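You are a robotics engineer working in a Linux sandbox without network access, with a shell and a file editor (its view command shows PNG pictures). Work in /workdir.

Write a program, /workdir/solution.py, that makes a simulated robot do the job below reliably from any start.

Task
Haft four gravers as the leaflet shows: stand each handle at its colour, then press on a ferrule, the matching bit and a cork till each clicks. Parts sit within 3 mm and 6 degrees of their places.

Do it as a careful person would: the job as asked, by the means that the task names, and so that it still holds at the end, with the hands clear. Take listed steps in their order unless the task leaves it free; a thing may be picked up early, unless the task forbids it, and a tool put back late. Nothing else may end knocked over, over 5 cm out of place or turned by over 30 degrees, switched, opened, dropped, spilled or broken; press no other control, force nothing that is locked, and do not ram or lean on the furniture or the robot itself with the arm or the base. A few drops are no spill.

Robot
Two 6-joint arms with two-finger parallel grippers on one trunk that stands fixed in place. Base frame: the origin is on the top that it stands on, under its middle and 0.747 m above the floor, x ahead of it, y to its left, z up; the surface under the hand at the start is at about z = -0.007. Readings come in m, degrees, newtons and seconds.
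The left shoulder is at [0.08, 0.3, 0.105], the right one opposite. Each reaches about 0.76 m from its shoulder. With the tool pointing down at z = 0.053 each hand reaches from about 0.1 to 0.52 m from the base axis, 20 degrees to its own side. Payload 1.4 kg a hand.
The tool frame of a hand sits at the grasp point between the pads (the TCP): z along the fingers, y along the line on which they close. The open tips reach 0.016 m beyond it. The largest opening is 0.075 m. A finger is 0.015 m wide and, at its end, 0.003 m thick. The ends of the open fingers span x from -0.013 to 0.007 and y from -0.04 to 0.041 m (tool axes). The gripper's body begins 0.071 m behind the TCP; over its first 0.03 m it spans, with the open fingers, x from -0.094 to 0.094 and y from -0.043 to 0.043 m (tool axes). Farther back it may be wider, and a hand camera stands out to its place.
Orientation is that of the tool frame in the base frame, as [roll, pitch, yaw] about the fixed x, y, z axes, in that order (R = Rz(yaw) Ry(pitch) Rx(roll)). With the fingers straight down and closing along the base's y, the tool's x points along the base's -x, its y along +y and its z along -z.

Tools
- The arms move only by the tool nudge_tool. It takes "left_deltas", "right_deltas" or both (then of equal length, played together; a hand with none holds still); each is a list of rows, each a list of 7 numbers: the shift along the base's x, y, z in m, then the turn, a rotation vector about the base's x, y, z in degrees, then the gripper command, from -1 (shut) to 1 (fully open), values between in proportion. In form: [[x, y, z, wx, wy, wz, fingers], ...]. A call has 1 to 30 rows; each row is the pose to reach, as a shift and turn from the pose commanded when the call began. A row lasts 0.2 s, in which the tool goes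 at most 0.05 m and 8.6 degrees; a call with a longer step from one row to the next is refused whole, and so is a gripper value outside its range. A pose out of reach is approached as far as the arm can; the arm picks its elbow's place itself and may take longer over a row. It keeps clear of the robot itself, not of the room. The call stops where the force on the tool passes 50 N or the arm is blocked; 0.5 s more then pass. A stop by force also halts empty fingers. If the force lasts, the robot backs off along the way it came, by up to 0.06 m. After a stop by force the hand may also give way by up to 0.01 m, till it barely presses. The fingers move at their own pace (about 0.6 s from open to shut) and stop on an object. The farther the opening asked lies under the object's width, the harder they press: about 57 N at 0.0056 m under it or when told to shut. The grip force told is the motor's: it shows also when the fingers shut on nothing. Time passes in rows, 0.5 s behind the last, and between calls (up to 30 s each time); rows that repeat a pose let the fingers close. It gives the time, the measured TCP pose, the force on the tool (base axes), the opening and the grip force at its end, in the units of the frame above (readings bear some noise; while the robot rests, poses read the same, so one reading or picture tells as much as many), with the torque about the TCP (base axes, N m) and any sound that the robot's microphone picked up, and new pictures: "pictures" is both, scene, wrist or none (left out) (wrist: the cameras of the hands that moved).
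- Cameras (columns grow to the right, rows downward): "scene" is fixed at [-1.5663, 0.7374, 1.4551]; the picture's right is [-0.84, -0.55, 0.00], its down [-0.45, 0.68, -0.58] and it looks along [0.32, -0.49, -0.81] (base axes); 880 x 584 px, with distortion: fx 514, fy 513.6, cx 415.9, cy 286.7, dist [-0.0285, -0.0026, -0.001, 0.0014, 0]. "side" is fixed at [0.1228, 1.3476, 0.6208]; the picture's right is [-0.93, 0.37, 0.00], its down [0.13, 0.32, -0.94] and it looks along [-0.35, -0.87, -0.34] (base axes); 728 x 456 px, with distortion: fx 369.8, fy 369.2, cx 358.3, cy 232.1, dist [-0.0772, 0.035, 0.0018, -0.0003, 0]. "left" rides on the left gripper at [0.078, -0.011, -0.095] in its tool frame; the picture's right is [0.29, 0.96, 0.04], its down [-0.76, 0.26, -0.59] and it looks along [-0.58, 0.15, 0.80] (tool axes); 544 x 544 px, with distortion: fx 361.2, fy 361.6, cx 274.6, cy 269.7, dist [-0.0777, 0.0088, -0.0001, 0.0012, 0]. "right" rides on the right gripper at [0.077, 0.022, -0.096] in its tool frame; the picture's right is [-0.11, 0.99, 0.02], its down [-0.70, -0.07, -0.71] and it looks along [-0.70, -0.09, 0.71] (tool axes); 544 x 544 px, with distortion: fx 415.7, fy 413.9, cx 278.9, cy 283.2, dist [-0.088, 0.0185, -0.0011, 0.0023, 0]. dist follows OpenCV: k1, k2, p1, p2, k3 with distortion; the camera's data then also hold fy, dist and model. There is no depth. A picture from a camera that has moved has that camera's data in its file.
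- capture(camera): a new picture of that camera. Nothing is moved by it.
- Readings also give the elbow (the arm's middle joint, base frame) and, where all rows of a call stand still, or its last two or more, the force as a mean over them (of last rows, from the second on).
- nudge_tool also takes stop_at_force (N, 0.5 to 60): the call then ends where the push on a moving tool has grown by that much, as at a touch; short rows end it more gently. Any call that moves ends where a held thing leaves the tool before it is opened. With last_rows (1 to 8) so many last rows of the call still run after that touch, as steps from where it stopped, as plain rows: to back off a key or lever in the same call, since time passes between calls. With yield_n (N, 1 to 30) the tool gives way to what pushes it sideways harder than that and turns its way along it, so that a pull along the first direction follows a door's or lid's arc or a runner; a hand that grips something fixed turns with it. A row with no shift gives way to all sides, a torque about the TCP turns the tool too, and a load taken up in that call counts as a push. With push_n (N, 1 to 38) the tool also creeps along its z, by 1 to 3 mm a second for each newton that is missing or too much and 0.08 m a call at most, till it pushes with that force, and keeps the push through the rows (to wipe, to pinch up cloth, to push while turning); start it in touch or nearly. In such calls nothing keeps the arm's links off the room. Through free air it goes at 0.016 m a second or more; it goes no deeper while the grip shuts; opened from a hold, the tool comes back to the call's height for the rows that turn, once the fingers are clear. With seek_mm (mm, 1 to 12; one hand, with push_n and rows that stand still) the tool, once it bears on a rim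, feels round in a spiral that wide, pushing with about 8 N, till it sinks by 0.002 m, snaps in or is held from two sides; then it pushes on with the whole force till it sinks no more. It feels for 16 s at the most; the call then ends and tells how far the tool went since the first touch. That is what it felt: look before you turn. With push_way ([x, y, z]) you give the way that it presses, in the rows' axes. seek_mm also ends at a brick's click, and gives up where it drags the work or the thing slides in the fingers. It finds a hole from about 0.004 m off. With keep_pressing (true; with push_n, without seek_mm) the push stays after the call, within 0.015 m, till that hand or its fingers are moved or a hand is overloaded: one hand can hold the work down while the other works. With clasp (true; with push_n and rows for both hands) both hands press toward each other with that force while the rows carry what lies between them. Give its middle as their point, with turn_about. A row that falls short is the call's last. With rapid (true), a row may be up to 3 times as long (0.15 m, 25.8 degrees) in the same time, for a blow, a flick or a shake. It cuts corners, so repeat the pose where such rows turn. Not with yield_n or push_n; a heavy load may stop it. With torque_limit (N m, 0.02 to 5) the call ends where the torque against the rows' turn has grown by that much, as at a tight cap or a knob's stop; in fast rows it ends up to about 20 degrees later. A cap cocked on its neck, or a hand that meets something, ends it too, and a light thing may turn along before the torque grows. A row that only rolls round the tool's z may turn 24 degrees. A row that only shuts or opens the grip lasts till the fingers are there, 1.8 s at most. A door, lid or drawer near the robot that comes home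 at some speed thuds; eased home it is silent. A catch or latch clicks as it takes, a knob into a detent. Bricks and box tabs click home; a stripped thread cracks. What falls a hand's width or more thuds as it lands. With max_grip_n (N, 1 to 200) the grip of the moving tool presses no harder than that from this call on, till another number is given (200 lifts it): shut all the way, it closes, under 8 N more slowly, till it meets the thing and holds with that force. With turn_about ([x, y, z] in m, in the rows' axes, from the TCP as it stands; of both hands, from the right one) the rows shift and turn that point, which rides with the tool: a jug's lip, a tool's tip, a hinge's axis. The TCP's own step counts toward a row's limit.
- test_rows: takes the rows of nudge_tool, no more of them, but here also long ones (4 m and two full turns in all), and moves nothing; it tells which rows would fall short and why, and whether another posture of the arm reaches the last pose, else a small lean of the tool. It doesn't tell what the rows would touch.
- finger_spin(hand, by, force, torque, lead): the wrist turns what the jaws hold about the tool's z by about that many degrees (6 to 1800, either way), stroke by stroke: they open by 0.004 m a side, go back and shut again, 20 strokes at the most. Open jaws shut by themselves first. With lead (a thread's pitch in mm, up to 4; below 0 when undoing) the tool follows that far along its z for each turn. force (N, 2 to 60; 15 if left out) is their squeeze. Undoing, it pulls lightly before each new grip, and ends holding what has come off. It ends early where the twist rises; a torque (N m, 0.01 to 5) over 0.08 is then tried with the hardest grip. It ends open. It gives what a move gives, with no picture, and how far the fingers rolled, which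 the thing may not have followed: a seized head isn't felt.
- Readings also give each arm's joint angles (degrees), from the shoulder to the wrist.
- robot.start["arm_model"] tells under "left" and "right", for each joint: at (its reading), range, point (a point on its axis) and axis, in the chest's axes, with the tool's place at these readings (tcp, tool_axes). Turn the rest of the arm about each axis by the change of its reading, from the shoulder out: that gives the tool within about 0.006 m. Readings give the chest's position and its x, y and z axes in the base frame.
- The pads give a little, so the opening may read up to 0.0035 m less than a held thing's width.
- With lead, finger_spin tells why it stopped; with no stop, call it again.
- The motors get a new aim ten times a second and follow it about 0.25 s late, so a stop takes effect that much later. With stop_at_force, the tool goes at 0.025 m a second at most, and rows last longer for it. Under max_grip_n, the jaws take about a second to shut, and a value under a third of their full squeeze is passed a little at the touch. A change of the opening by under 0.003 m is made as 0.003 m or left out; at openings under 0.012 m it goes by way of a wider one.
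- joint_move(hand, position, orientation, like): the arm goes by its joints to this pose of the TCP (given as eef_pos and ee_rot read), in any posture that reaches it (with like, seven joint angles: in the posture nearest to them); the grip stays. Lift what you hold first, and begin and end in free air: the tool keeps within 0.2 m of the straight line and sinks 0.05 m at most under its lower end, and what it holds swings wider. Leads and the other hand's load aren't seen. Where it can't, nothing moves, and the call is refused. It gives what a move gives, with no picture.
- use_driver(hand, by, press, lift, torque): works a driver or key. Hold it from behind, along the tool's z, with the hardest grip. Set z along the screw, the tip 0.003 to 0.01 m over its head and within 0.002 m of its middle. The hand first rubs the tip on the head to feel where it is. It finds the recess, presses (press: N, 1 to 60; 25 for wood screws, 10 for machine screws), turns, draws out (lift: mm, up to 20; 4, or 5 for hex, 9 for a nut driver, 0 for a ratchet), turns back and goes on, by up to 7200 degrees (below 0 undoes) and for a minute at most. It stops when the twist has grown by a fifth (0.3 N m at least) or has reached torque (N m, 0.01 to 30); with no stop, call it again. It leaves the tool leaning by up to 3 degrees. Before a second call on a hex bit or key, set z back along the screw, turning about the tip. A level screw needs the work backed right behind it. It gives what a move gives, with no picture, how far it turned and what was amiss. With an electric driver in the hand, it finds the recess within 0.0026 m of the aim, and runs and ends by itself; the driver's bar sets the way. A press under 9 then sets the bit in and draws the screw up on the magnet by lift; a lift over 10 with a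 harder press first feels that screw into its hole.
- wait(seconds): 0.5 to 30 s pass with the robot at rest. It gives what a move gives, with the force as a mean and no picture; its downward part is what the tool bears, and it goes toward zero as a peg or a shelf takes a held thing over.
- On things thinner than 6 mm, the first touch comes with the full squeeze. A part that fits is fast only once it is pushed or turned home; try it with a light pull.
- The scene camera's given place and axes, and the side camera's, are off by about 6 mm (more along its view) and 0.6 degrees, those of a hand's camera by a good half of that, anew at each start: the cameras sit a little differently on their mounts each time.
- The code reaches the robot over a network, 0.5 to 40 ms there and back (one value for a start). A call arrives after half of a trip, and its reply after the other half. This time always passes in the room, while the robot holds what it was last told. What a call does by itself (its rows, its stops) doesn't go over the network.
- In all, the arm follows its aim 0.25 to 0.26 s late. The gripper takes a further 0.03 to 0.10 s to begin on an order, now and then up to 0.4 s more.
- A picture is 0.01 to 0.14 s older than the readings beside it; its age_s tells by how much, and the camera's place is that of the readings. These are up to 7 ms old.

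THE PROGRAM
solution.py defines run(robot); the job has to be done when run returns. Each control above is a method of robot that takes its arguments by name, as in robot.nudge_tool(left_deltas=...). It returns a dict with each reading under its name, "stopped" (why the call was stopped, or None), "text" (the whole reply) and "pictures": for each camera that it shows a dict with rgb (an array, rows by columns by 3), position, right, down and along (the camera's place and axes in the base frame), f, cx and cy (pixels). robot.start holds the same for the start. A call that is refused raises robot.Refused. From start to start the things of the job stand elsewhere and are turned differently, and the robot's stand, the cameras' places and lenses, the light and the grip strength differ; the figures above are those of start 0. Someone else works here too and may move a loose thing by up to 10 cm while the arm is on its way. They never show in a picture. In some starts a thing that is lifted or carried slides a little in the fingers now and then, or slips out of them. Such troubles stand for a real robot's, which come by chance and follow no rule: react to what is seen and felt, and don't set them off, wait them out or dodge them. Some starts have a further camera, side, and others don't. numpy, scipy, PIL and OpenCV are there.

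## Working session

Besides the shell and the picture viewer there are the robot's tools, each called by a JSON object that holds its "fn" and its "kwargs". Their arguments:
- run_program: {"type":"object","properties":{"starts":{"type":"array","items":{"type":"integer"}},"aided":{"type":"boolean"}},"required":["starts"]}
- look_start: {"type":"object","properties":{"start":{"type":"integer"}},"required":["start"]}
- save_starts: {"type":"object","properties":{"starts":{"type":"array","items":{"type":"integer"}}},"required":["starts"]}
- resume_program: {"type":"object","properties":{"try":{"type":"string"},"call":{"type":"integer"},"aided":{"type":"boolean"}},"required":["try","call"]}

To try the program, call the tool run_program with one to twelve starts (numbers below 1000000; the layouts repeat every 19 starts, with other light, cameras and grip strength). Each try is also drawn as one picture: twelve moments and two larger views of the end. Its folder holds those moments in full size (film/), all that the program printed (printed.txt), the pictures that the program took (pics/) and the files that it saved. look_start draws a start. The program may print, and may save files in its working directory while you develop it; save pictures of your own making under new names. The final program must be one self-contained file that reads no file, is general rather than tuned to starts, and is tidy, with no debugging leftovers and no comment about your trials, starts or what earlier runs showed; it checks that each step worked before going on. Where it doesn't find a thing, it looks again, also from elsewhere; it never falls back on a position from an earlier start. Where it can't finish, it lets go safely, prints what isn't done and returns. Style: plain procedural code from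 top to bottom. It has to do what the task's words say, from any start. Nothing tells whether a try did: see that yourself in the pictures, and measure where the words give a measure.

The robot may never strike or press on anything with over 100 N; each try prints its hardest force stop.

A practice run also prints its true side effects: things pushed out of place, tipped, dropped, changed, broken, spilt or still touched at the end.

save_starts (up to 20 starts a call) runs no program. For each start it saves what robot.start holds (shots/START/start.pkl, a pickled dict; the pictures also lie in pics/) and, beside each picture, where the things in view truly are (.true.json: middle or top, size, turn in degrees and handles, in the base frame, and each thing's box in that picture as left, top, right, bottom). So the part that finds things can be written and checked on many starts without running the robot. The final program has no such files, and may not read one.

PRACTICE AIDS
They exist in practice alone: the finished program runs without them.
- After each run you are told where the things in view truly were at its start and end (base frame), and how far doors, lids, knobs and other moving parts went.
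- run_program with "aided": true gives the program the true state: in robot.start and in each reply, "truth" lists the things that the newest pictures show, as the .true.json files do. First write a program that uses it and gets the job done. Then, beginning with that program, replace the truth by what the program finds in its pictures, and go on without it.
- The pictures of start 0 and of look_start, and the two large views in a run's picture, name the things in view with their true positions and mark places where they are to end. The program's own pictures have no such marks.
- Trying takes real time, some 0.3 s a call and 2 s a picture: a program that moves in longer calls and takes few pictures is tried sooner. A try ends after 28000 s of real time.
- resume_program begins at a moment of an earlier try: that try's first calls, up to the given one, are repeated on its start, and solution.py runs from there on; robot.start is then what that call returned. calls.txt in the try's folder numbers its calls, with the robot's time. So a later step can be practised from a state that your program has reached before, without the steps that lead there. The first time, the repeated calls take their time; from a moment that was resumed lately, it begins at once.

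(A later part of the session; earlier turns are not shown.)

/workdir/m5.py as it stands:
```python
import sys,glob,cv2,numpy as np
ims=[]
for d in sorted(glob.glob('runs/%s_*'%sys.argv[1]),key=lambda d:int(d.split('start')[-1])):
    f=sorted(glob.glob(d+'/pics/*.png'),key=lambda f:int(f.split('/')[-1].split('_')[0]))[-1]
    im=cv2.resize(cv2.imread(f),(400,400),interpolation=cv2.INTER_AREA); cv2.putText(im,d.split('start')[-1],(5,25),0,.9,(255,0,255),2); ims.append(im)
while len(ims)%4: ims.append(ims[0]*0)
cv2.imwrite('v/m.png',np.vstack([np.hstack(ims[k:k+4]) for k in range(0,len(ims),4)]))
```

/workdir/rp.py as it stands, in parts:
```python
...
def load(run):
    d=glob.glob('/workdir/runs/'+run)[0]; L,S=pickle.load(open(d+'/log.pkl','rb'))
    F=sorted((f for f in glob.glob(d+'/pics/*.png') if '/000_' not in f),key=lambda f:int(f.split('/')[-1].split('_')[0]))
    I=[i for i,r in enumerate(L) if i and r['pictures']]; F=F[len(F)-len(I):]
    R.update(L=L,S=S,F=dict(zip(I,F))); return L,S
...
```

{"fn": "run_program", "kwargs": {"starts": [103,104,105,106,107,108,109,110,111,112,113,114]}}

```text
start 103: the program ran to its end; ended at 1038 s after 636 calls; force stops 0; side effects: none; picture: runs/033_start103/film.png
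truly, at the start (base frame, m): red banded handle middle [0.356, 0.17, 0.042], turned -90.0 degrees; blue banded handle middle [0.2, 0.143, 0.031], turned -67.0 degrees; green banded handle middle [0.407, 0.17, 0.042], turned -90.0 degrees; yellow banded handle middle [0.305, 0.17, 0.042], turned -90.0 degrees; brass ferrule middle [0.257, 0.091, 0.015], turned 6.0 degrees; red banded bit middle [0.408, -0.201, 0.057], turned 35.0 degrees; cork guard middle [0.415, 0.132, 0.018], turned 98.0 degrees; brass ferrule middle [0.257, 0.01, 0.015], turned -90.0 degrees; blue banded bit middle [0.255, -0.201, 0.057], turned -137.0 degrees; brass ferrule middle [0.257, -0.041, 0.015], turned -90.0 degrees; green banded bit middle [0.357, -0.201, 0.057], turned -160.0 degrees; cork guard middle [0.458, -0.044, 0.006], turned 84.0 degrees; yellow banded bit middle [0.306, -0.201, 0.057], turned 169.0 degrees; cork guard middle [0.471, -0.208, 0.006], turned 139.0 degrees; graver parts board middle [0.331, -0.016, 0.014], turned -90.0 degrees; iron hafting holder middle [0.331, -0.016, 0.022], turned -90.0 degrees
truly, at the end (base frame, m): red banded handle middle [0.336, 0.061, 0.049], turned -119.0 degrees; blue banded handle middle [0.335, 0.01, 0.049], turned -97.0 degrees; green banded handle middle [0.336, -0.042, 0.049], turned -135.0 degrees; yellow banded handle middle [0.336, -0.092, 0.049], turned -122.0 degrees; brass ferrule middle [0.335, 0.01, 0.076], turned 36.0 degrees; red banded bit middle [0.336, 0.061, 0.111], turned -25.0 degrees; cork guard middle [0.336, 0.061, 0.15], turned 108.0 degrees; brass ferrule middle [0.336, 0.061, 0.076], turned -59.0 degrees; blue banded bit middle [0.336, 0.01, 0.11], turned -167.0 degrees; cork guard middle [0.337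, 0.009, 0.149], turned 177.0 degrees; green banded bit middle [0.336, -0.041, 0.11], turned -86.0 degrees; cork guard middle [0.336, -0.092, 0.149], turned -90.0 degrees; yellow banded bit middle [0.336, -0.092, 0.11], turned -132.0 degrees; cork guard middle [0.336, -0.041, 0.149], turned 180.0 degrees; graver parts board middle [0.331, -0.016, 0.014], turned -90.0 degrees; iron hafting holder middle [0.331, -0.016, 0.022], turned -90.0 degrees
All four gravers are hafted.

start 104: the program ran to its end; ended at 994 s after 555 calls; force stops 0; side effects: none; picture: runs/033_start104/film.png
truly, at the start (base frame, m): red banded handle middle [0.295, 0.251, 0.045], turned -86.0 degrees; blue banded handle middle [0.187, 0.205, 0.045], turned -60.0 degrees; green banded handle middle [0.349, 0.256, 0.045], turned -86.0 degrees; yellow banded handle middle [0.24, 0.247, 0.045], turned -86.0 degrees; red banded bit middle [0.193, -0.163, 0.058], turned -66.0 degrees; cork guard middle [0.37, 0.201, 0.018], turned 87.0 degrees; blue banded bit middle [0.27, -0.151, 0.061], turned -4.0 degrees; cork guard middle [0.332, 0.184, 0.018], turned -177.0 degrees; green banded bit middle [0.38, -0.142, 0.061], turned -54.0 degrees; cork guard middle [0.432, -0.034, 0.007], turned -15.0 degrees; yellow banded bit middle [0.325, -0.147, 0.061], turned -86.0 degrees; cork guard middle [0.416, -0.217, 0.007], turned -133.0 degrees; iron hafting holder middle [0.283, 0.05, 0.023], turned -86.0 degrees; graver leaflet middle [0.57, 0.046, 0.131], turned -87.0 degrees; graver parts board middle [0.283, 0.05, 0.015], turned -86.0 degrees; label feeder middle [0.27, 0.42, -0.222], turned -86.0 degrees
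truly, at the end (base frame, m): red banded handle middle [0.281, 0.133, 0.053], turned -115.0 degrees; blue banded handle middle [0.286, 0.078, 0.053], turned -120.0 degrees; green banded handle middle [0.29, 0.023, 0.053], turned -114.0 degrees; yellow banded handle middle [0.294, -0.031, 0.053], turned -145.0 degrees; brass ferrule middle [0.281, 0.133, 0.082], turned -51.0 degrees; red banded bit middle [0.281, 0.133, 0.118], turned 11.0 degrees; cork guard middle [0.29, 0.023, 0.16], turned -149.0 degrees; brass ferrule middle [0.286, 0.078, 0.082], turned -102.0 degrees; blue banded bit middle [0.286, 0.078, 0.118], turned 55.0 degrees; cork guard middle [0.281, 0.133, 0.16], turned 175.0 degrees; green banded bit middle [0.29, 0.023, 0.118], turned -9.0 degrees; cork guard middle [0.286, 0.078, 0.16], turned -147.0 degrees; brass ferrule middle [0.294, -0.031, 0.082], turned -85.0 degrees; yellow banded bit middle [0.294, -0.031, 0.119], turned -11.0 degrees; cork guard middle [0.294, -0.031, 0.161], turned -74.0 degrees; iron hafting holder middle [0.283, 0.05, 0.023], turned -86.0 degrees
All four gravers are hafted.

start 105: the program ran to its end; ended at 1091 s after 617 calls; force stops 0; side effects: none; picture: runs/033_start105/film.png
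truly, at the start (base frame, m): red banded handle middle [0.327, 0.147, 0.042], turned -92.0 degrees; green banded handle middle [0.372, 0.114, 0.042], turned 64.0 degrees; yellow banded handle middle [0.274, 0.149, 0.042], turned -92.0 degrees; brass ferrule middle [0.217, 0.067, 0.014], turned 145.0 degrees; red banded bit middle [0.26, -0.235, 0.057], turned -92.0 degrees; cork guard middle [0.274, -0.268, 0.017], turned -19.0 degrees; brass ferrule middle [0.217, -0.015, 0.014], turned -92.0 degrees; blue banded bit middle [0.313, -0.237, 0.057], turned 24.0 degrees; cork guard middle [0.309, 0.09, 0.017], turned 100.0 degrees; brass ferrule middle [0.215, -0.068, 0.014], turned -92.0 degrees; green banded bit middle [0.207, -0.233, 0.057], turned -92.0 degrees; cork guard middle [0.422, -0.146, 0.008], turned -17.0 degrees; brass ferrule middle [0.214, -0.12, 0.014], turned -92.0 degrees; yellow banded bit middle [0.365, -0.239, 0.057], turned -46.0 degrees; cork guard middle [0.395, -0.245, 0.017], turned 95.0 degrees; graver parts board middle [0.293, -0.044, 0.013], turned -92.0 degrees
truly, at the end (base frame, m): red banded handle middle [0.301, 0.034, 0.05], turned -106.0 degrees; blue banded handle middle [0.3, -0.019, 0.05], turned -166.0 degrees; green banded handle middle [0.297, -0.071, 0.05], turned 34.0 degrees; yellow banded handle middle [0.295, -0.124, 0.05], turned -120.0 degrees; brass ferrule middle [0.301, 0.034, 0.077], turned 177.0 degrees; red banded bit middle [0.301, 0.034, 0.112], turned -121.0 degrees; cork guard middle [0.297, -0.071, 0.153], turned -178.0 degrees; brass ferrule middle [0.297, -0.071, 0.077], turned -77.0 degrees; blue banded bit middle [0.3, -0.019, 0.112], turned 25.0 degrees; cork guard middle [0.301, 0.034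, 0.153], turned 91.0 degrees; brass ferrule middle [0.3, -0.019, 0.077], turned -31.0 degrees; green banded bit middle [0.297, -0.071, 0.112], turned -47.0 degrees; cork guard middle [0.296, -0.123, 0.153], turned 144.0 degrees; brass ferrule middle [0.295, -0.124, 0.077], turned -104.0 degrees; yellow banded bit middle [0.296, -0.124, 0.112], turned -14.0 degrees; cork guard middle [0.3, -0.019, 0.153], turned -172.0 degrees
All four gravers are hafted.

start 106: the program ran to its end; ended at 1413 s after 797 calls; force stops 0; side effects: none; picture: runs/033_start106/film.png
truly, at the start (base frame, m): red banded handle middle [0.272, 0.222, 0.045], turned -94.0 degrees; blue banded handle middle [0.165, 0.229, 0.045], turned -94.0 degrees; green banded handle middle [0.324, 0.173, 0.045], turned 174.0 degrees; yellow banded handle middle [0.219, 0.226, 0.045], turned -94.0 degrees; brass ferrule middle [0.178, 0.127, 0.017], turned -167.0 degrees; red banded bit middle [0.194, -0.163, 0.061], turned -127.0 degrees; cork guard middle [0.24, 0.177, 0.019], turned -154.0 degrees; brass ferrule middle [0.157, 0.061, 0.017], turned -94.0 degrees; blue banded bit middle [0.301, -0.17, 0.061], turned -94.0 degrees; cork guard middle [0.335, 0.121, 0.019], turned -164.0 degrees; brass ferrule middle [0.153, 0.008, 0.017], turned -94.0 degrees; green banded bit middle [0.147, -0.14, 0.06], turned -81.0 degrees; cork guard middle [0.32, -0.255, 0.008], turned -150.0 degrees; brass ferrule middle [0.15, -0.046, 0.017], turned -94.0 degrees; yellow banded bit middle [0.247, -0.145, 0.06], turned 143.0 degrees; cork guard middle [0.367, -0.172, 0.008], turned -96.0 degrees
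truly, at the end (base frame, m): red banded handle middle [0.243, 0.109, 0.053], turned -138.0 degrees; blue banded handle middle [0.24, 0.056, 0.053], turned 175.0 degrees; green banded handle middle [0.236, 0.002, 0.053], turned 141.0 degrees; yellow banded handle middle [0.232, -0.051, 0.053], turned -156.0 degrees; red banded bit middle [0.243, 0.109, 0.116], turned -50.0 degrees; cork guard middle [0.24, 0.056, 0.157], turned 54.0 degrees; blue banded bit middle [0.24, 0.056, 0.116], turned -5.0 degrees; cork guard middle [0.243, 0.109, 0.157], turned 76.0 degrees; brass ferrule middle [0.236, 0.002, 0.081], turned -37.0 degrees; green banded bit middle [0.236, 0.002, 0.116], turned 92.0 degrees; cork guard middle [0.232, -0.051, 0.157], turned -76.0 degrees; brass ferrule middle [0.232, -0.051, 0.081], turned -59.0 degrees; yellow banded bit middle [0.232, -0.051, 0.116], turned 44.0 degrees; cork guard middle [0.237, 0.002, 0.157], turned -150.0 degrees; iron hafting holder middle [0.233, 0.03, 0.024], turned -94.0 degrees; label feeder middle [0.273, 0.398, -0.221], turned -94.0 degrees
All four gravers are hafted.

start 107: the program ran to its end; ended at 1161 s after 653 calls; force stops 0; side effects: none; picture: runs/033_start107/film.png
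truly, at the start (base frame, m): red banded handle middle [0.366, 0.126, 0.04], turned -92.0 degrees; blue banded handle middle [0.19, 0.186, 0.028], turned -67.0 degrees; green banded handle middle [0.43, 0.041, 0.04], turned 127.0 degrees; yellow banded handle middle [0.312, 0.128, 0.04], turned -92.0 degrees; red banded bit middle [0.298, -0.263, 0.055], turned 113.0 degrees; cork guard middle [0.337, 0.074, 0.014], turned -67.0 degrees; blue banded bit middle [0.352, -0.265, 0.055], turned -40.0 degrees; cork guard middle [0.416, -0.045, 0.017], turned -92.0 degrees; green banded bit middle [0.405, -0.267, 0.055], turned -26.0 degrees; cork guard middle [0.484, -0.14, 0.002], turned -160.0 degrees; brass ferrule middle [0.251, -0.146, 0.011], turned -92.0 degrees; cork guard middle [0.47, -0.101, 0.002], turned -174.0 degrees; graver parts board middle [0.332, -0.069, 0.01], turned -92.0 degrees; iron hafting holder middle [0.332, -0.069, 0.018], turned -92.0 degrees; graver leaflet middle [0.624, -0.098, 0.126], turned -93.0 degrees; address label middle [0.335, 0.302, -0.189], turned -92.0 degrees
truly, at the end (base frame, m): red banded handle middle [0.34, 0.011, 0.047], turned -108.0 degrees; blue banded handle middle [0.338, -0.042, 0.047], turned -98.0 degrees; green banded handle middle [0.336, -0.096, 0.047], turned 94.0 degrees; yellow banded handle middle [0.334, -0.149, 0.047], turned -108.0 degrees; brass ferrule middle [0.34, 0.011, 0.076], turned -62.0 degrees; red banded bit middle [0.34, 0.011, 0.111], turned 95.0 degrees; cork guard middle [0.34, 0.011, 0.152], turned 57.0 degrees; brass ferrule middle [0.336, -0.096, 0.076], turned -125.0 degrees; blue banded bit middle [0.338, -0.042, 0.111], turned 5.0 degrees; cork guard middle [0.334,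 -0.149, 0.152], turned -153.0 degrees; green banded bit middle [0.336, -0.096, 0.111], turned 45.0 degrees; cork guard middle [0.338, -0.042, 0.152], turned 151.0 degrees; brass ferrule middle [0.334, -0.149, 0.076], turned -31.0 degrees; yellow banded bit middle [0.334, -0.149, 0.111], turned 108.0 degrees; graver parts board middle [0.332, -0.069, 0.01], turned -92.0 degrees; iron hafting holder middle [0.332, -0.069, 0.018], turned -92.0 degrees
All four gravers are hafted.

start 108: the program ran to its end; ended at 1061 s after 627 calls; force stops 0; side effects: none; picture: runs/033_start108/film.png
truly, at the start (base frame, m): red banded handle middle [0.337, 0.072, 0.043], turned -97.0 degrees; blue banded handle middle [0.284, 0.047, 0.043], turned -53.0 degrees; green banded handle middle [0.388, 0.066, 0.043], turned -97.0 degrees; yellow banded handle middle [0.232, 0.063, 0.043], turned 111.0 degrees; cork guard middle [0.323, 0.031, 0.018], turned 160.0 degrees; blue banded bit middle [0.34, -0.303, 0.058], turned -97.0 degrees; cork guard middle [0.365, 0.035, 0.018], turned 169.0 degrees; brass ferrule middle [0.21, -0.125, 0.016], turned -97.0 degrees; green banded bit middle [0.289, -0.297, 0.058], turned 77.0 degrees; cork guard middle [0.39, -0.24, 0.012], turned -28.0 degrees; yellow banded bit middle [0.238, -0.29, 0.058], turned 52.0 degrees; cork guard middle [0.429, -0.222, 0.008], turned -155.0 degrees; graver leaflet middle [0.56, -0.144, 0.132], turned -97.0 degrees; graver parts board middle [0.288, -0.109, 0.015], turned -97.0 degrees; iron hafting holder middle [0.288, -0.109, 0.023], turned -97.0 degrees; label feeder middle [0.351, 0.256, -0.221], turned -97.0 degrees
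truly, at the end (base frame, m): red banded handle middle [0.303, -0.033, 0.051], turned -141.0 degrees; blue banded handle middle [0.297, -0.084, 0.051], turned -68.0 degrees; green banded handle middle [0.291, -0.134, 0.051], turned -127.0 degrees; yellow banded handle middle [0.283, -0.186, 0.051], turned 81.0 degrees; brass ferrule middle [0.297, -0.084, 0.078], turned -111.0 degrees; red banded bit middle [0.303, -0.033, 0.111], turned 66.0 degrees; cork guard middle [0.303, -0.033, 0.151], turned 55.0 degrees; blue banded bit middle [0.297, -0.084, 0.111], turned -54.0 degrees; brass ferrule middle [0.291, -0.134, 0.078], turned -81.0 degrees; green banded bit middle [0.291, -0.134, 0.111], turned 108.0 degrees; cork guard middle [0.283, -0.186, 0.151], turned -117.0 degrees; yellow banded bit middle [0.283, -0.186, 0.111], turned 98.0 degrees; cork guard middle [0.291, -0.134, 0.151], turned -113.0 degrees; graver parts board middle [0.289, -0.109, 0.015], turned -97.0 degrees; iron hafting holder middle [0.289, -0.109, 0.023], turned -97.0 degrees; graver leaflet middle [0.56, -0.144, 0.132], turned -97.0 degrees
All four gravers are hafted.

start 109: the program ran to its end; ended at 1015 s after 586 calls; force stops 0; side effects: none; picture: runs/033_start109/film.png
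truly, at the start (base frame, m): red banded handle middle [0.342, 0.121, 0.043], turned -88.0 degrees; blue banded handle middle [0.178, 0.112, 0.031], turned -88.0 degrees; green banded handle middle [0.393, 0.067, 0.043], turned -27.0 degrees; yellow banded handle middle [0.289, 0.119, 0.043], turned -88.0 degrees; red banded bit middle [0.247, -0.289, 0.055], turned 44.0 degrees; cork guard middle [0.402, 0.01, 0.021], turned -88.0 degrees; brass ferrule middle [0.245, -0.05, 0.015], turned -88.0 degrees; blue banded bit middle [0.305, -0.267, 0.058], turned -77.0 degrees; green banded bit middle [0.411, -0.262, 0.058], turned -142.0 degrees; cork guard middle [0.471, -0.213, 0.006], turned -119.0 degrees; yellow banded bit middle [0.358, -0.264, 0.058], turned -149.0 degrees; cork guard middle [0.436, -0.338, 0.006], turned 132.0 degrees; graver parts board middle [0.324, -0.073, 0.014], turned -88.0 degrees; iron hafting holder middle [0.324, -0.073, 0.022], turned -88.0 degrees; address label middle [0.298, 0.296, -0.185], turned -88.0 degrees; graver leaflet middle [0.599, -0.036, 0.13], turned -89.0 degrees
truly, at the end (base frame, m): red banded handle middle [0.326, 0.008, 0.051], turned -103.0 degrees; blue banded handle middle [0.327, -0.046, 0.051], turned -103.0 degrees; green banded handle middle [0.329, -0.099, 0.051], turned -42.0 degrees; yellow banded handle middle [0.332, -0.151, 0.051], turned -118.0 degrees; red banded bit middle [0.325, 0.007, 0.113], turned 103.0 degrees; cork guard middle [0.332, -0.151, 0.154], turned -118.0 degrees; blue banded bit middle [0.327, -0.046, 0.113], turned -32.0 degrees; cork guard middle [0.329, -0.099, 0.154], turned -64.0 degrees; green banded bit middle [0.329, -0.099, 0.113], turned -83.0 degrees; cork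 guard middle [0.325, 0.007, 0.154], turned 174.0 degrees; yellow banded bit middle [0.332, -0.151, 0.113], turned -119.0 degrees; cork guard middle [0.327, -0.046, 0.154], turned -180.0 degrees; graver parts board middle [0.324, -0.073, 0.014], turned -88.0 degrees; iron hafting holder middle [0.324, -0.073, 0.022], turned -88.0 degrees; address label middle [0.298, 0.296, -0.185], turned -88.0 degrees; label feeder middle [0.324, 0.297, -0.223], turned -88.0 degrees
truly, parts that move: brown carton left bottom flap turns from 90 (shut) to 0 (open) degrees: 0 at the start, 0 to 0 on the way, 0 at the end; brown carton left wall turns from 90 (shut) to 0 (open) degrees: 2 at the start, 2 to 2 on the way, 2 at the end
All four gravers are hafted.

start 110: the program ran to its end; ended at 971 s after 538 calls; force stops 0; side effects: none; picture: runs/033_start110/film.png
truly, at the start (base frame, m): red banded handle middle [0.393, 0.136, 0.041], turned 1.0 degrees; blue banded handle middle [0.141, 0.205, 0.029], turned 91.0 degrees; green banded handle middle [0.328, 0.142, 0.041], turned -123.0 degrees; yellow banded handle middle [0.254, 0.16, 0.041], turned -86.0 degrees; brass ferrule middle [0.213, 0.103, 0.013], turned 2.0 degrees; red banded bit middle [0.356, -0.185, 0.056], turned -1.0 degrees; cork guard middle [0.248, 0.114, 0.016], turned -124.0 degrees; blue banded bit middle [0.304, -0.19, 0.056], turned -111.0 degrees; cork guard middle [0.392, 0.033, 0.019], turned -85.0 degrees; cork guard middle [0.409, -0.264, 0.004], turned -25.0 degrees; yellow banded bit middle [0.408, -0.181, 0.056], turned 146.0 degrees; cork guard middle [0.472, -0.034, 0.004], turned 135.0 degrees; graver leaflet middle [0.609, -0.071, 0.129], turned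 -82.0 degrees; graver parts board middle [0.315, 0.0, 0.012], turned -85.0 degrees; iron hafting holder middle [0.315, 0.0, 0.02], turned -85.0 degrees; address label middle [0.274, 0.368, -0.187], turned -85.0 degrees
truly, at the end (base frame, m): red banded handle middle [0.313, 0.077, 0.048], turned -29.0 degrees; blue banded handle middle [0.317, 0.026, 0.048], turned 105.0 degrees; green banded handle middle [0.322, -0.025, 0.048], turned -138.0 degrees; yellow banded handle middle [0.326, -0.078, 0.048], turned -117.0 degrees; brass ferrule middle [0.313, 0.077, 0.075], turned 16.0 degrees; red banded bit middle [0.313, 0.077, 0.109], turned -46.0 degrees; cork guard middle [0.313, 0.077, 0.149], turned 58.0 degrees; brass ferrule middle [0.317, 0.026, 0.075], turned -56.0 degrees; blue banded bit middle [0.317, 0.026, 0.109], turned -111.0 degrees; cork guard middle [0.326, -0.078, 0.149], turned -151.0 degrees; brass ferrule middle [0.322, -0.025, 0.075], turned -55.0 degrees; green banded bit middle [0.322, -0.025, 0.109], turned 83.0 degrees; cork guard middle [0.322, -0.025, 0.149], turned 164.0 degrees; brass ferrule middle [0.326, -0.078, 0.075], turned -71.0 degrees; yellow banded bit middle [0.326, -0.078, 0.109], turned 160.0 degrees; cork guard middle [0.318, 0.026, 0.149], turned -160.0 degrees
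All four gravers are hafted.

start 111: the program ran to its end; ended at 1150 s after 654 calls; force stops 0; side effects: none; picture: runs/033_start111/film.png
truly, at the start (base frame, m): red banded handle middle [0.37, 0.211, 0.037], turned -93.0 degrees; blue banded handle middle [0.318, 0.157, 0.037], turned -49.0 degrees; green banded handle middle [0.423, 0.209, 0.037], turned -93.0 degrees; yellow banded handle middle [0.273, 0.162, 0.037], turned 122.0 degrees; red banded bit middle [0.299, -0.173, 0.053], turned -93.0 degrees; cork guard middle [0.388, 0.169, 0.011], turned -26.0 degrees; blue banded bit middle [0.353, -0.176, 0.053], turned 65.0 degrees; cork guard middle [0.443, 0.159, 0.011], turned -69.0 degrees; green banded bit middle [0.406, -0.178, 0.053], turned 99.0 degrees; cork guard middle [0.463, -0.03, 0.003], turned 11.0 degrees; yellow banded bit middle [0.246, -0.171, 0.053], turned 43.0 degrees; cork guard middle [0.458, -0.17, 0.0], turned -112.0 degrees; iron hafting holder middle [0.335, 0.019, 0.016], turned -93.0 degrees; graver parts board middle [0.335, 0.019, 0.008], turned -93.0 degrees; graver leaflet middle [0.601, -0.014, 0.124], turned -90.0 degrees; label feeder middle [0.367, 0.388, -0.229], turned -93.0 degrees
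truly, at the end (base frame, m): red banded handle middle [0.344, 0.098, 0.045], turned -112.0 degrees; blue banded handle middle [0.341, 0.044, 0.045], turned 15.0 degrees; green banded handle middle [0.339, -0.008, 0.045], turned -121.0 degrees; yellow banded handle middle [0.336, -0.062, 0.045], turned 106.0 degrees; red banded bit middle [0.344, 0.098, 0.108], turned -169.0 degrees; cork guard middle [0.344, 0.098, 0.149], turned 98.0 degrees; blue banded bit middle [0.341, 0.044, 0.108], turned 43.0 degrees; cork guard middle [0.341, 0.044, 0.148], turned 176.0 degrees; green banded bit middle [0.339, -0.008, 0.108], turned 87.0 degrees; cork guard middle [0.336, -0.062, 0.148], turned -74.0 degrees; yellow banded bit middle [0.336, -0.062, 0.108], turned 43.0 degrees; cork guard middle [0.339, -0.008, 0.148], turned -162.0 degrees; iron hafting holder middle [0.335, 0.019, 0.016], turned -93.0 degrees; label feeder middle [0.367, 0.388, -0.229], turned -93.0 degrees; graver parts board middle [0.335, 0.019, 0.007], turned -93.0 degrees
The red bit slipped out of the fingers.
All four gravers are hafted.

start 112: the program ran to its end; ended at 1009 s after 560 calls; force stops 0; side effects: none; picture: runs/033_start112/film.png
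truly, at the start (base frame, m): red banded handle middle [0.331, 0.159, 0.036], turned 126.0 degrees; blue banded handle middle [0.208, 0.126, 0.036], turned -21.0 degrees; green banded handle middle [0.358, 0.212, 0.036], turned -80.0 degrees; yellow banded handle middle [0.254, 0.194, 0.036], turned -80.0 degrees; red banded bit middle [0.427, -0.165, 0.051], turned 69.0 degrees; cork guard middle [0.278, 0.151, 0.01], turned 145.0 degrees; blue banded bit middle [0.271, -0.193, 0.051], turned 120.0 degrees; cork guard middle [0.356, 0.277, -0.001], turned 141.0 degrees; green banded bit middle [0.364, -0.196, 0.048], turned -4.0 degrees; cork guard middle [0.454, -0.002, -0.001], turned -78.0 degrees; yellow banded bit middle [0.323, -0.184, 0.051], turned 153.0 degrees; cork guard middle [0.468, -0.112, -0.001], turned 13.0 degrees; graver leaflet middle [0.616, -0.075, 0.123], turned -80.0 degrees; iron hafting holder middle [0.315, 0.01, 0.015], turned -80.0 degrees; graver parts board middle [0.315, 0.01, 0.007], turned -80.0 degrees; red tape gun middle [0.458, -0.359, -0.238], turned 6.0 degrees
truly, at the end (base frame, m): red banded handle middle [0.305, 0.088, 0.043], turned 112.0 degrees; blue banded handle middle [0.314, 0.036, 0.043], turned -51.0 degrees; green banded handle middle [0.324, -0.015, 0.043], turned -110.0 degrees; yellow banded handle middle [0.334, -0.067, 0.043], turned -95.0 degrees; brass ferrule middle [0.305, 0.088, 0.071], turned -64.0 degrees; red banded bit middle [0.305, 0.088, 0.106], turned 38.0 degrees; cork guard middle [0.314, 0.036, 0.146], turned -173.0 degrees; brass ferrule middle [0.314, 0.036, 0.071], turned -64.0 degrees; blue banded bit middle [0.314, 0.036, 0.106], turned 90.0 degrees; cork guard middle [0.333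, -0.067, 0.146], turned 59.0 degrees; brass ferrule middle [0.324, -0.015, 0.071], turned -63.0 degrees; green banded bit middle [0.324, -0.015, 0.106], turned -49.0 degrees; cork guard middle [0.324, -0.015, 0.147], turned -146.0 degrees; brass ferrule middle [0.334, -0.067, 0.071], turned -5.0 degrees; yellow banded bit middle [0.334, -0.067, 0.106], turned -133.0 degrees; cork guard middle [0.305, 0.088, 0.146], turned -71.0 degrees
truly, parts that move: brown carton left bottom flap turns from 90 (shut) to 0 (open) degrees: 0 at the start, 0 to 0 on the way, 0 at the end; brown carton front bottom flap turns from 90 (shut) to 0 (open) degrees: 0 at the start, 0 to 0 on the way, 0 at the end
All four gravers are hafted.

start 113: the program ran to its end; ended at 1044 s after 563 calls; force stops 0; side effects: none; picture: runs/033_start113/film.png
truly, at the start (base frame, m): red banded handle middle [0.281, 0.217, 0.035], turned -76.0 degrees; blue banded handle middle [0.132, 0.147, 0.024], turned -110.0 degrees; green banded handle middle [0.22, 0.143, 0.035], turned 123.0 degrees; yellow banded handle middle [0.341, 0.193, 0.035], turned -23.0 degrees; brass ferrule middle [0.209, 0.085, 0.008], turned -76.0 degrees; red banded bit middle [0.27, -0.173, 0.05], turned -13.0 degrees; cork guard middle [0.311, 0.162, 0.01], turned 127.0 degrees; blue banded bit middle [0.321, -0.161, 0.05], turned 6.0 degrees; cork guard middle [0.372, 0.072, 0.014], turned -76.0 degrees; brass ferrule middle [0.234, -0.015, 0.008], turned -76.0 degrees; green banded bit middle [0.371, -0.149, 0.05], turned -96.0 degrees; cork guard middle [0.413, 0.062, -0.001], turned 26.0 degrees; brass ferrule middle [0.246, -0.065, 0.008], turned -76.0 degrees; yellow banded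 bit middle [0.421, -0.136, 0.05], turned -119.0 degrees; cork guard middle [0.416, -0.174, 0.01], turned 101.0 degrees; iron hafting holder middle [0.301, 0.028, 0.015], turned -76.0 degrees
truly, at the end (base frame, m): red banded handle middle [0.287, 0.104, 0.043], turned -92.0 degrees; blue banded handle middle [0.299, 0.054, 0.043], turned -140.0 degrees; green banded handle middle [0.311, 0.003, 0.043], turned 93.0 degrees; yellow banded handle middle [0.324, -0.047, 0.043], turned -53.0 degrees; red banded bit middle [0.287, 0.104, 0.104], turned -60.0 degrees; cork guard middle [0.299, 0.054, 0.144], turned 90.0 degrees; blue banded bit middle [0.299, 0.054, 0.104], turned 7.0 degrees; cork guard middle [0.287, 0.104, 0.144], turned -61.0 degrees; brass ferrule middle [0.299, 0.054, 0.07], turned 0.0 degrees; green banded bit middle [0.311, 0.003, 0.105], turned -70.0 degrees; cork guard middle [0.311, 0.004, 0.145], turned 138.0 degrees; brass ferrule middle [0.324, -0.047, 0.07], turned -61.0 degrees; yellow banded bit middle [0.324, -0.047, 0.104], turned -149.0 degrees; cork guard middle [0.324, -0.046, 0.144], turned -170.0 degrees; iron hafting holder middle [0.301, 0.028, 0.015], turned -76.0 degrees; graver parts board middle [0.301, 0.028, 0.007], turned -76.0 degrees
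All four gravers are hafted.

start 114: the program ran to its end; ended at 1237 s after 670 calls; force stops 0; side effects: none; picture: runs/033_start114/film.png
truly, at the start (base frame, m): red banded handle middle [0.342, 0.188, 0.038], turned -81.0 degrees; blue banded handle middle [0.159, 0.216, 0.027], turned 36.0 degrees; green banded handle middle [0.394, 0.196, 0.038], turned -81.0 degrees; yellow banded handle middle [0.289, 0.18, 0.038], turned -81.0 degrees; red banded bit middle [0.347, -0.202, 0.054], turned -81.0 degrees; cork guard middle [0.361, 0.144, 0.012], turned -164.0 degrees; blue banded bit middle [0.297, -0.231, 0.051], turned 72.0 degrees; cork guard middle [0.422, 0.032, 0.016], turned -81.0 degrees; green banded bit middle [0.442, -0.207, 0.051], turned 108.0 degrees; yellow banded bit middle [0.399, -0.194, 0.054], turned -81.0 degrees; cork guard middle [0.492, -0.125, 0.001], turned -166.0 degrees; graver parts board middle [0.344, -0.007, 0.009], turned -81.0 degrees; iron hafting holder middle [0.344, -0.007, 0.017], turned -81.0 degrees; address label middle [0.28, 0.358, -0.19], turned -81.0 degrees; graver leaflet middle [0.624, -0.035, 0.126], turned -83.0 degrees; teal lamp box middle [0.425, 0.329, -0.235], turned -81.0 degrees
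truly, at the end (base frame, m): red banded handle middle [0.337, 0.073, 0.046], turned -125.0 degrees; blue banded handle middle [0.345, 0.02, 0.046], turned -39.0 degrees; green banded handle middle [0.353, -0.033, 0.046], turned -110.0 degrees; yellow banded handle middle [0.361, -0.085, 0.046], turned -111.0 degrees; brass ferrule middle [0.337, 0.073, 0.074], turned -113.0 degrees; red banded bit middle [0.337, 0.072, 0.109], turned -125.0 degrees; cork guard middle [0.338, 0.072, 0.15], turned 53.0 degrees; blue banded bit middle [0.345, 0.02, 0.109], turned 131.0 degrees; cork guard middle [0.361, -0.085, 0.15], turned -111.0 degrees; brass ferrule middle [0.345, 0.02, 0.074], turned -66.0 degrees; green banded bit middle [0.353, -0.033, 0.109], turned 139.0 degrees; cork guard middle [0.345, 0.02, 0.149], turned 164.0 degrees; brass ferrule middle [0.353, -0.033, 0.074], turned -65.0 degrees; yellow banded bit middle [0.361, -0.085, 0.11], turned -45.0 degrees; cork guard middle [0.353, -0.033, 0.149], turned 176.0 degrees; address label middle [0.28, 0.358, -0.19], turned -81.0 degrees
All four gravers are hafted.
```

```bash
cd /workdir && python m5.py 033 && cp v/m.png v/last.png && ls runs/033_start107/film; md5sum solution.py runs/033_start114/solution.py; python - <<'E'
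import glob,cv2,numpy as np
d='runs/033_start106'
F=sorted(glob.glob(d+'/pics/*.png'),key=lambda f:int(f.split('/')[-1].split('_')[0]))
print(len(F))
S=[F[int(i)] for i in np.linspace(len(F)*.3,len(F)-1,48)]
ims=[]
for f in S:
    im=cv2.resize(cv2.imread(f),(230,230),interpolation=cv2.INTER_AREA); cv2.putText(im,f.split('/')[-1][:5],(5,20),0,.6,(255,0,255),2); ims.append(im)
cv2.imwrite('v/s106.png',np.vstack([np.hstack(ims[k:k+8]) for k in range(0,48,8)]))
E
```

```text
00_0s.png
01_43s.png
02_109s.png
03_137s.png
04_195s.png
05_270s.png
06_375s.png
07_528s.png
08_725s.png
09_848s.png
10_993s.png
11_1161s.png
9146bd34f4b086ad06c5ffde131edb68  solution.py
9146bd34f4b086ad06c5ffde131edb68  runs/033_start114/solution.py
148
```

View /workdir/v/last.png

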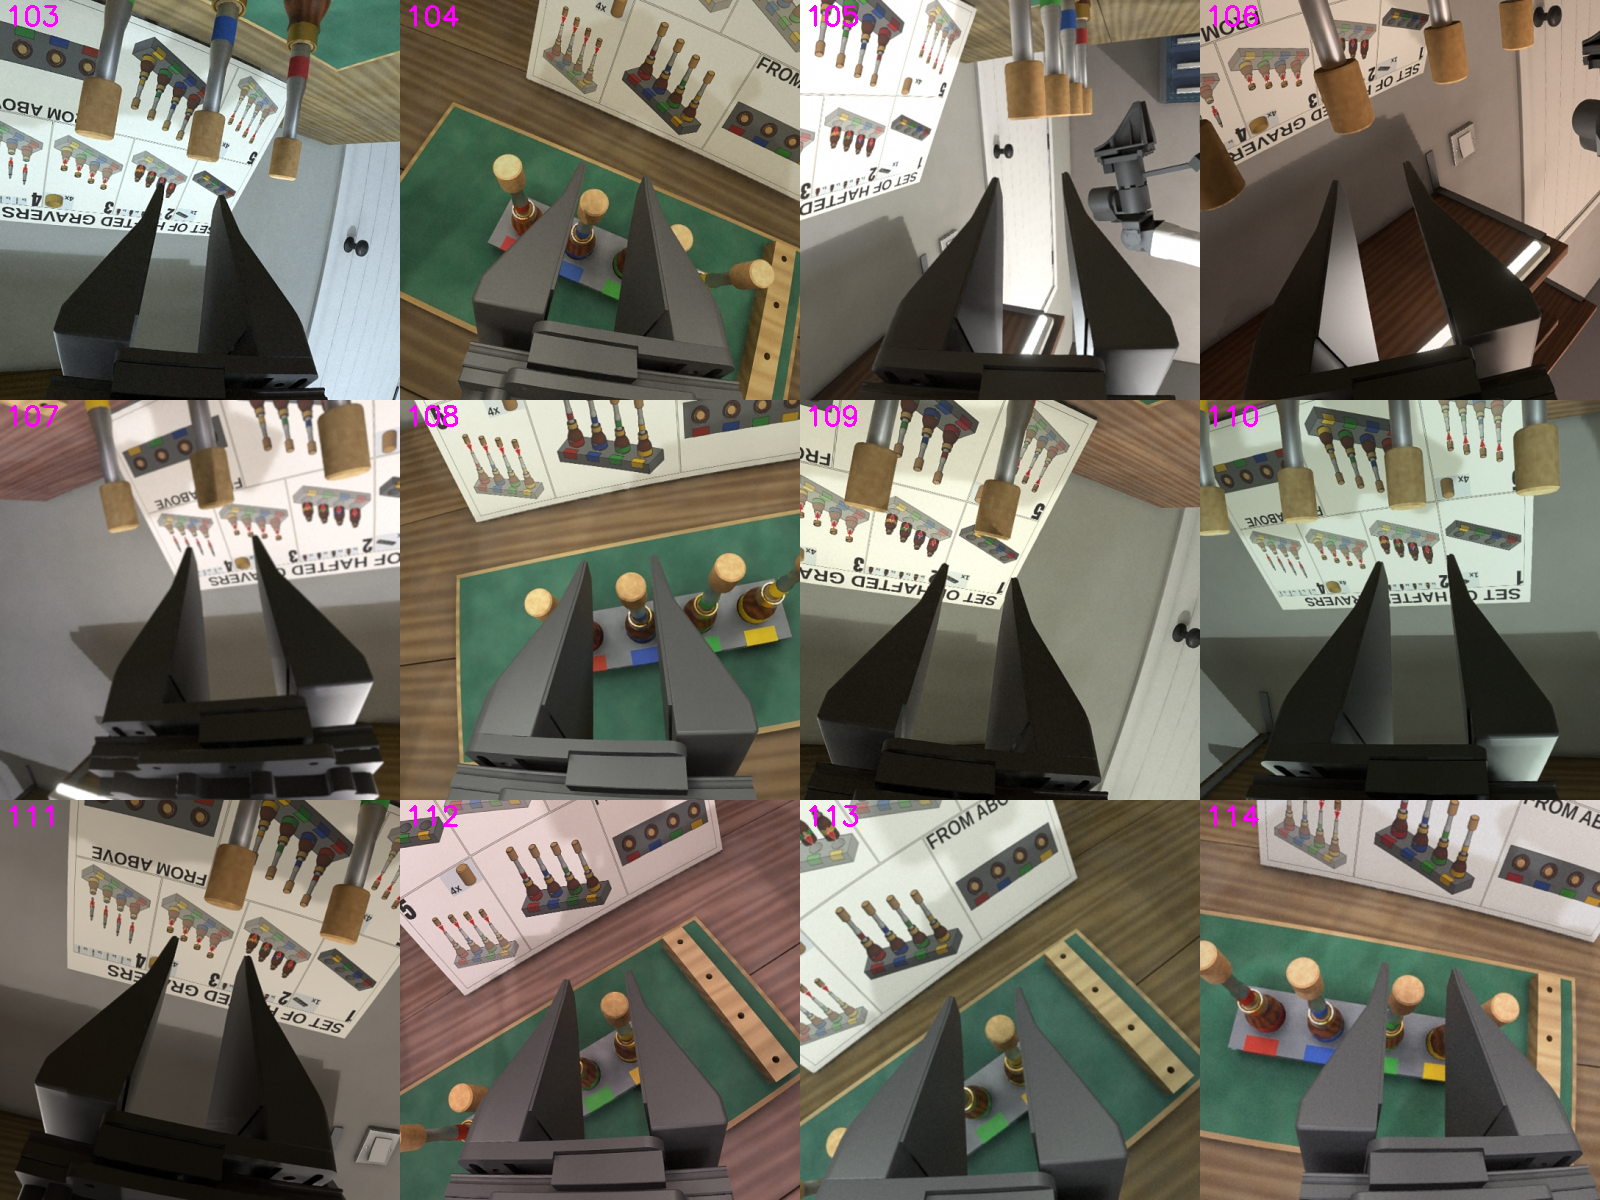

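View /workdir/v/s106.png

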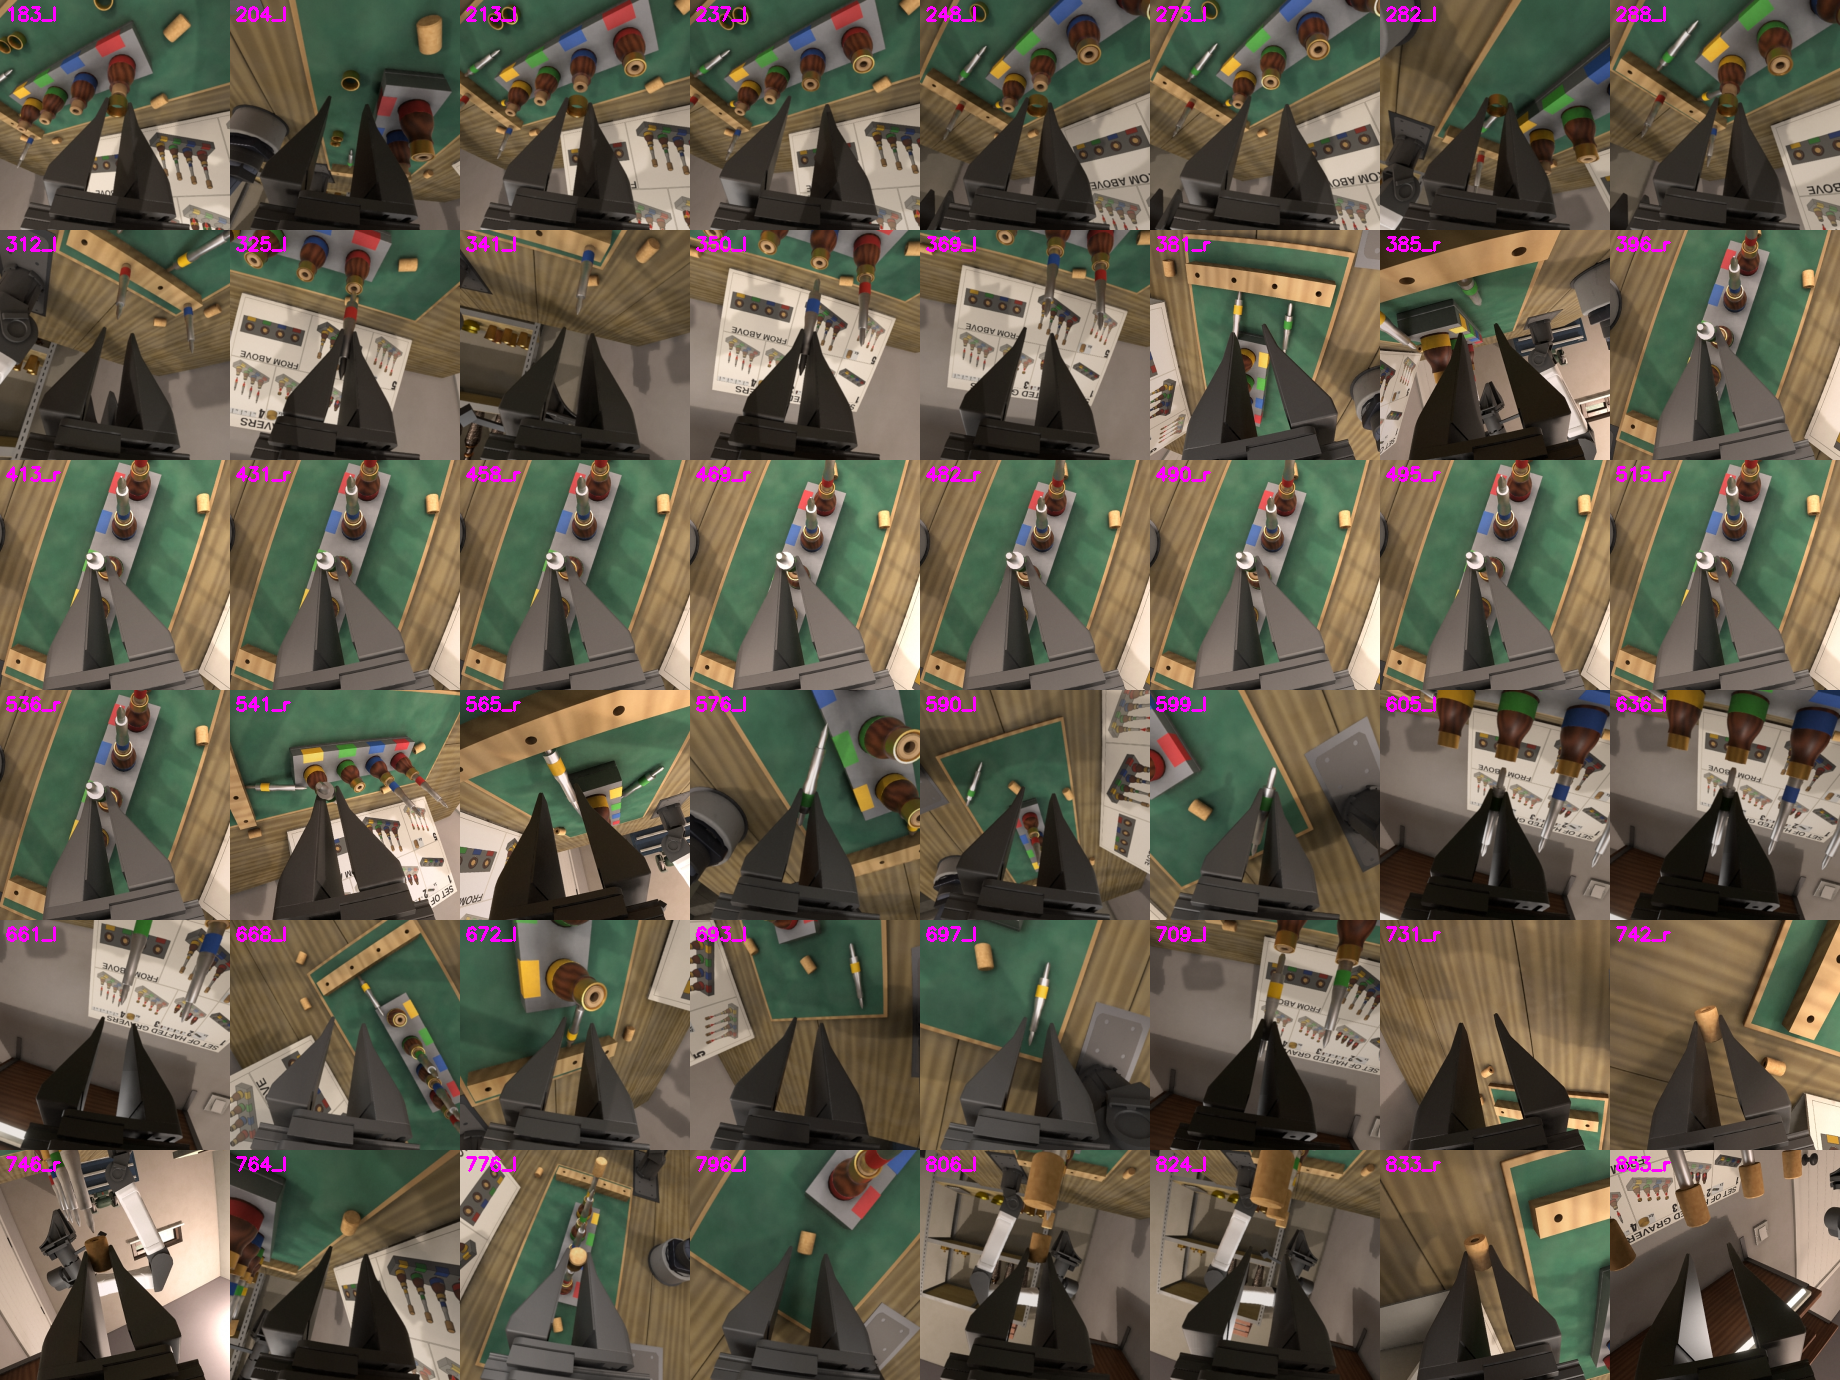

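```bash
cd /workdir && python - <<'E'
import glob,cv2,json,numpy as np
T={103:([.336,.061],[.336,-.092],.076),104:([.281,.133],[.294,-.031],.082),106:([.243,.109],[.232,-.051],.081),107:([.34,.011],[.334,-.149],.076),108:([.303,-.033],[.283,-.186],.078),109:([.326,.008],[.332,-.151],.078),111:([.344,.098],[.336,-.062],.073),113:([.287,.104],[.324,-.047],.07),114:([.337,.073],[.361,-.085],.074)}
ims=[]
for s,(a,b,z) in T.items():
    P=np.linspace([*a,z],[*b,z],4); F=sorted(glob.glob(f'runs/033_start{s}/pics/*.png'),key=lambda f:int(f.split('/')[-1].split('_')[0])); best=None
    for k,f in enumerate(F):
        if k<.52*len(F): continue
        c=json.load(open(f[:-4]+'.json')); L=(P-c['position'])@np.c_[c['right'],c['down'],c['along']]; u=L[:,:2]/L[:,2:]*c['f']+[c['cx'],c['cy']]
        if (L[:,2]>0).all() and u.min()>25 and u[:,0].max()<520 and u[:,1].max()<235:
            sc=np.linalg.norm(np.diff(u,axis=0),axis=1).min()
            if best is None or sc>best[0]: best=(sc,f)
    im=cv2.imread(best[1])[:300] if best else np.zeros((300,544,3),np.uint8); im=im.copy(); cv2.putText(im,f'{s} '+(best[1].split('/')[-1] if best else ''),(5,290),0,.7,(255,0,255),2); ims.append(im)
cv2.imwrite('v/fer.png',np.vstack([np.hstack(ims[k:k+3]) for k in range(0,9,3)]))
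E
```

```text
(no output)
```

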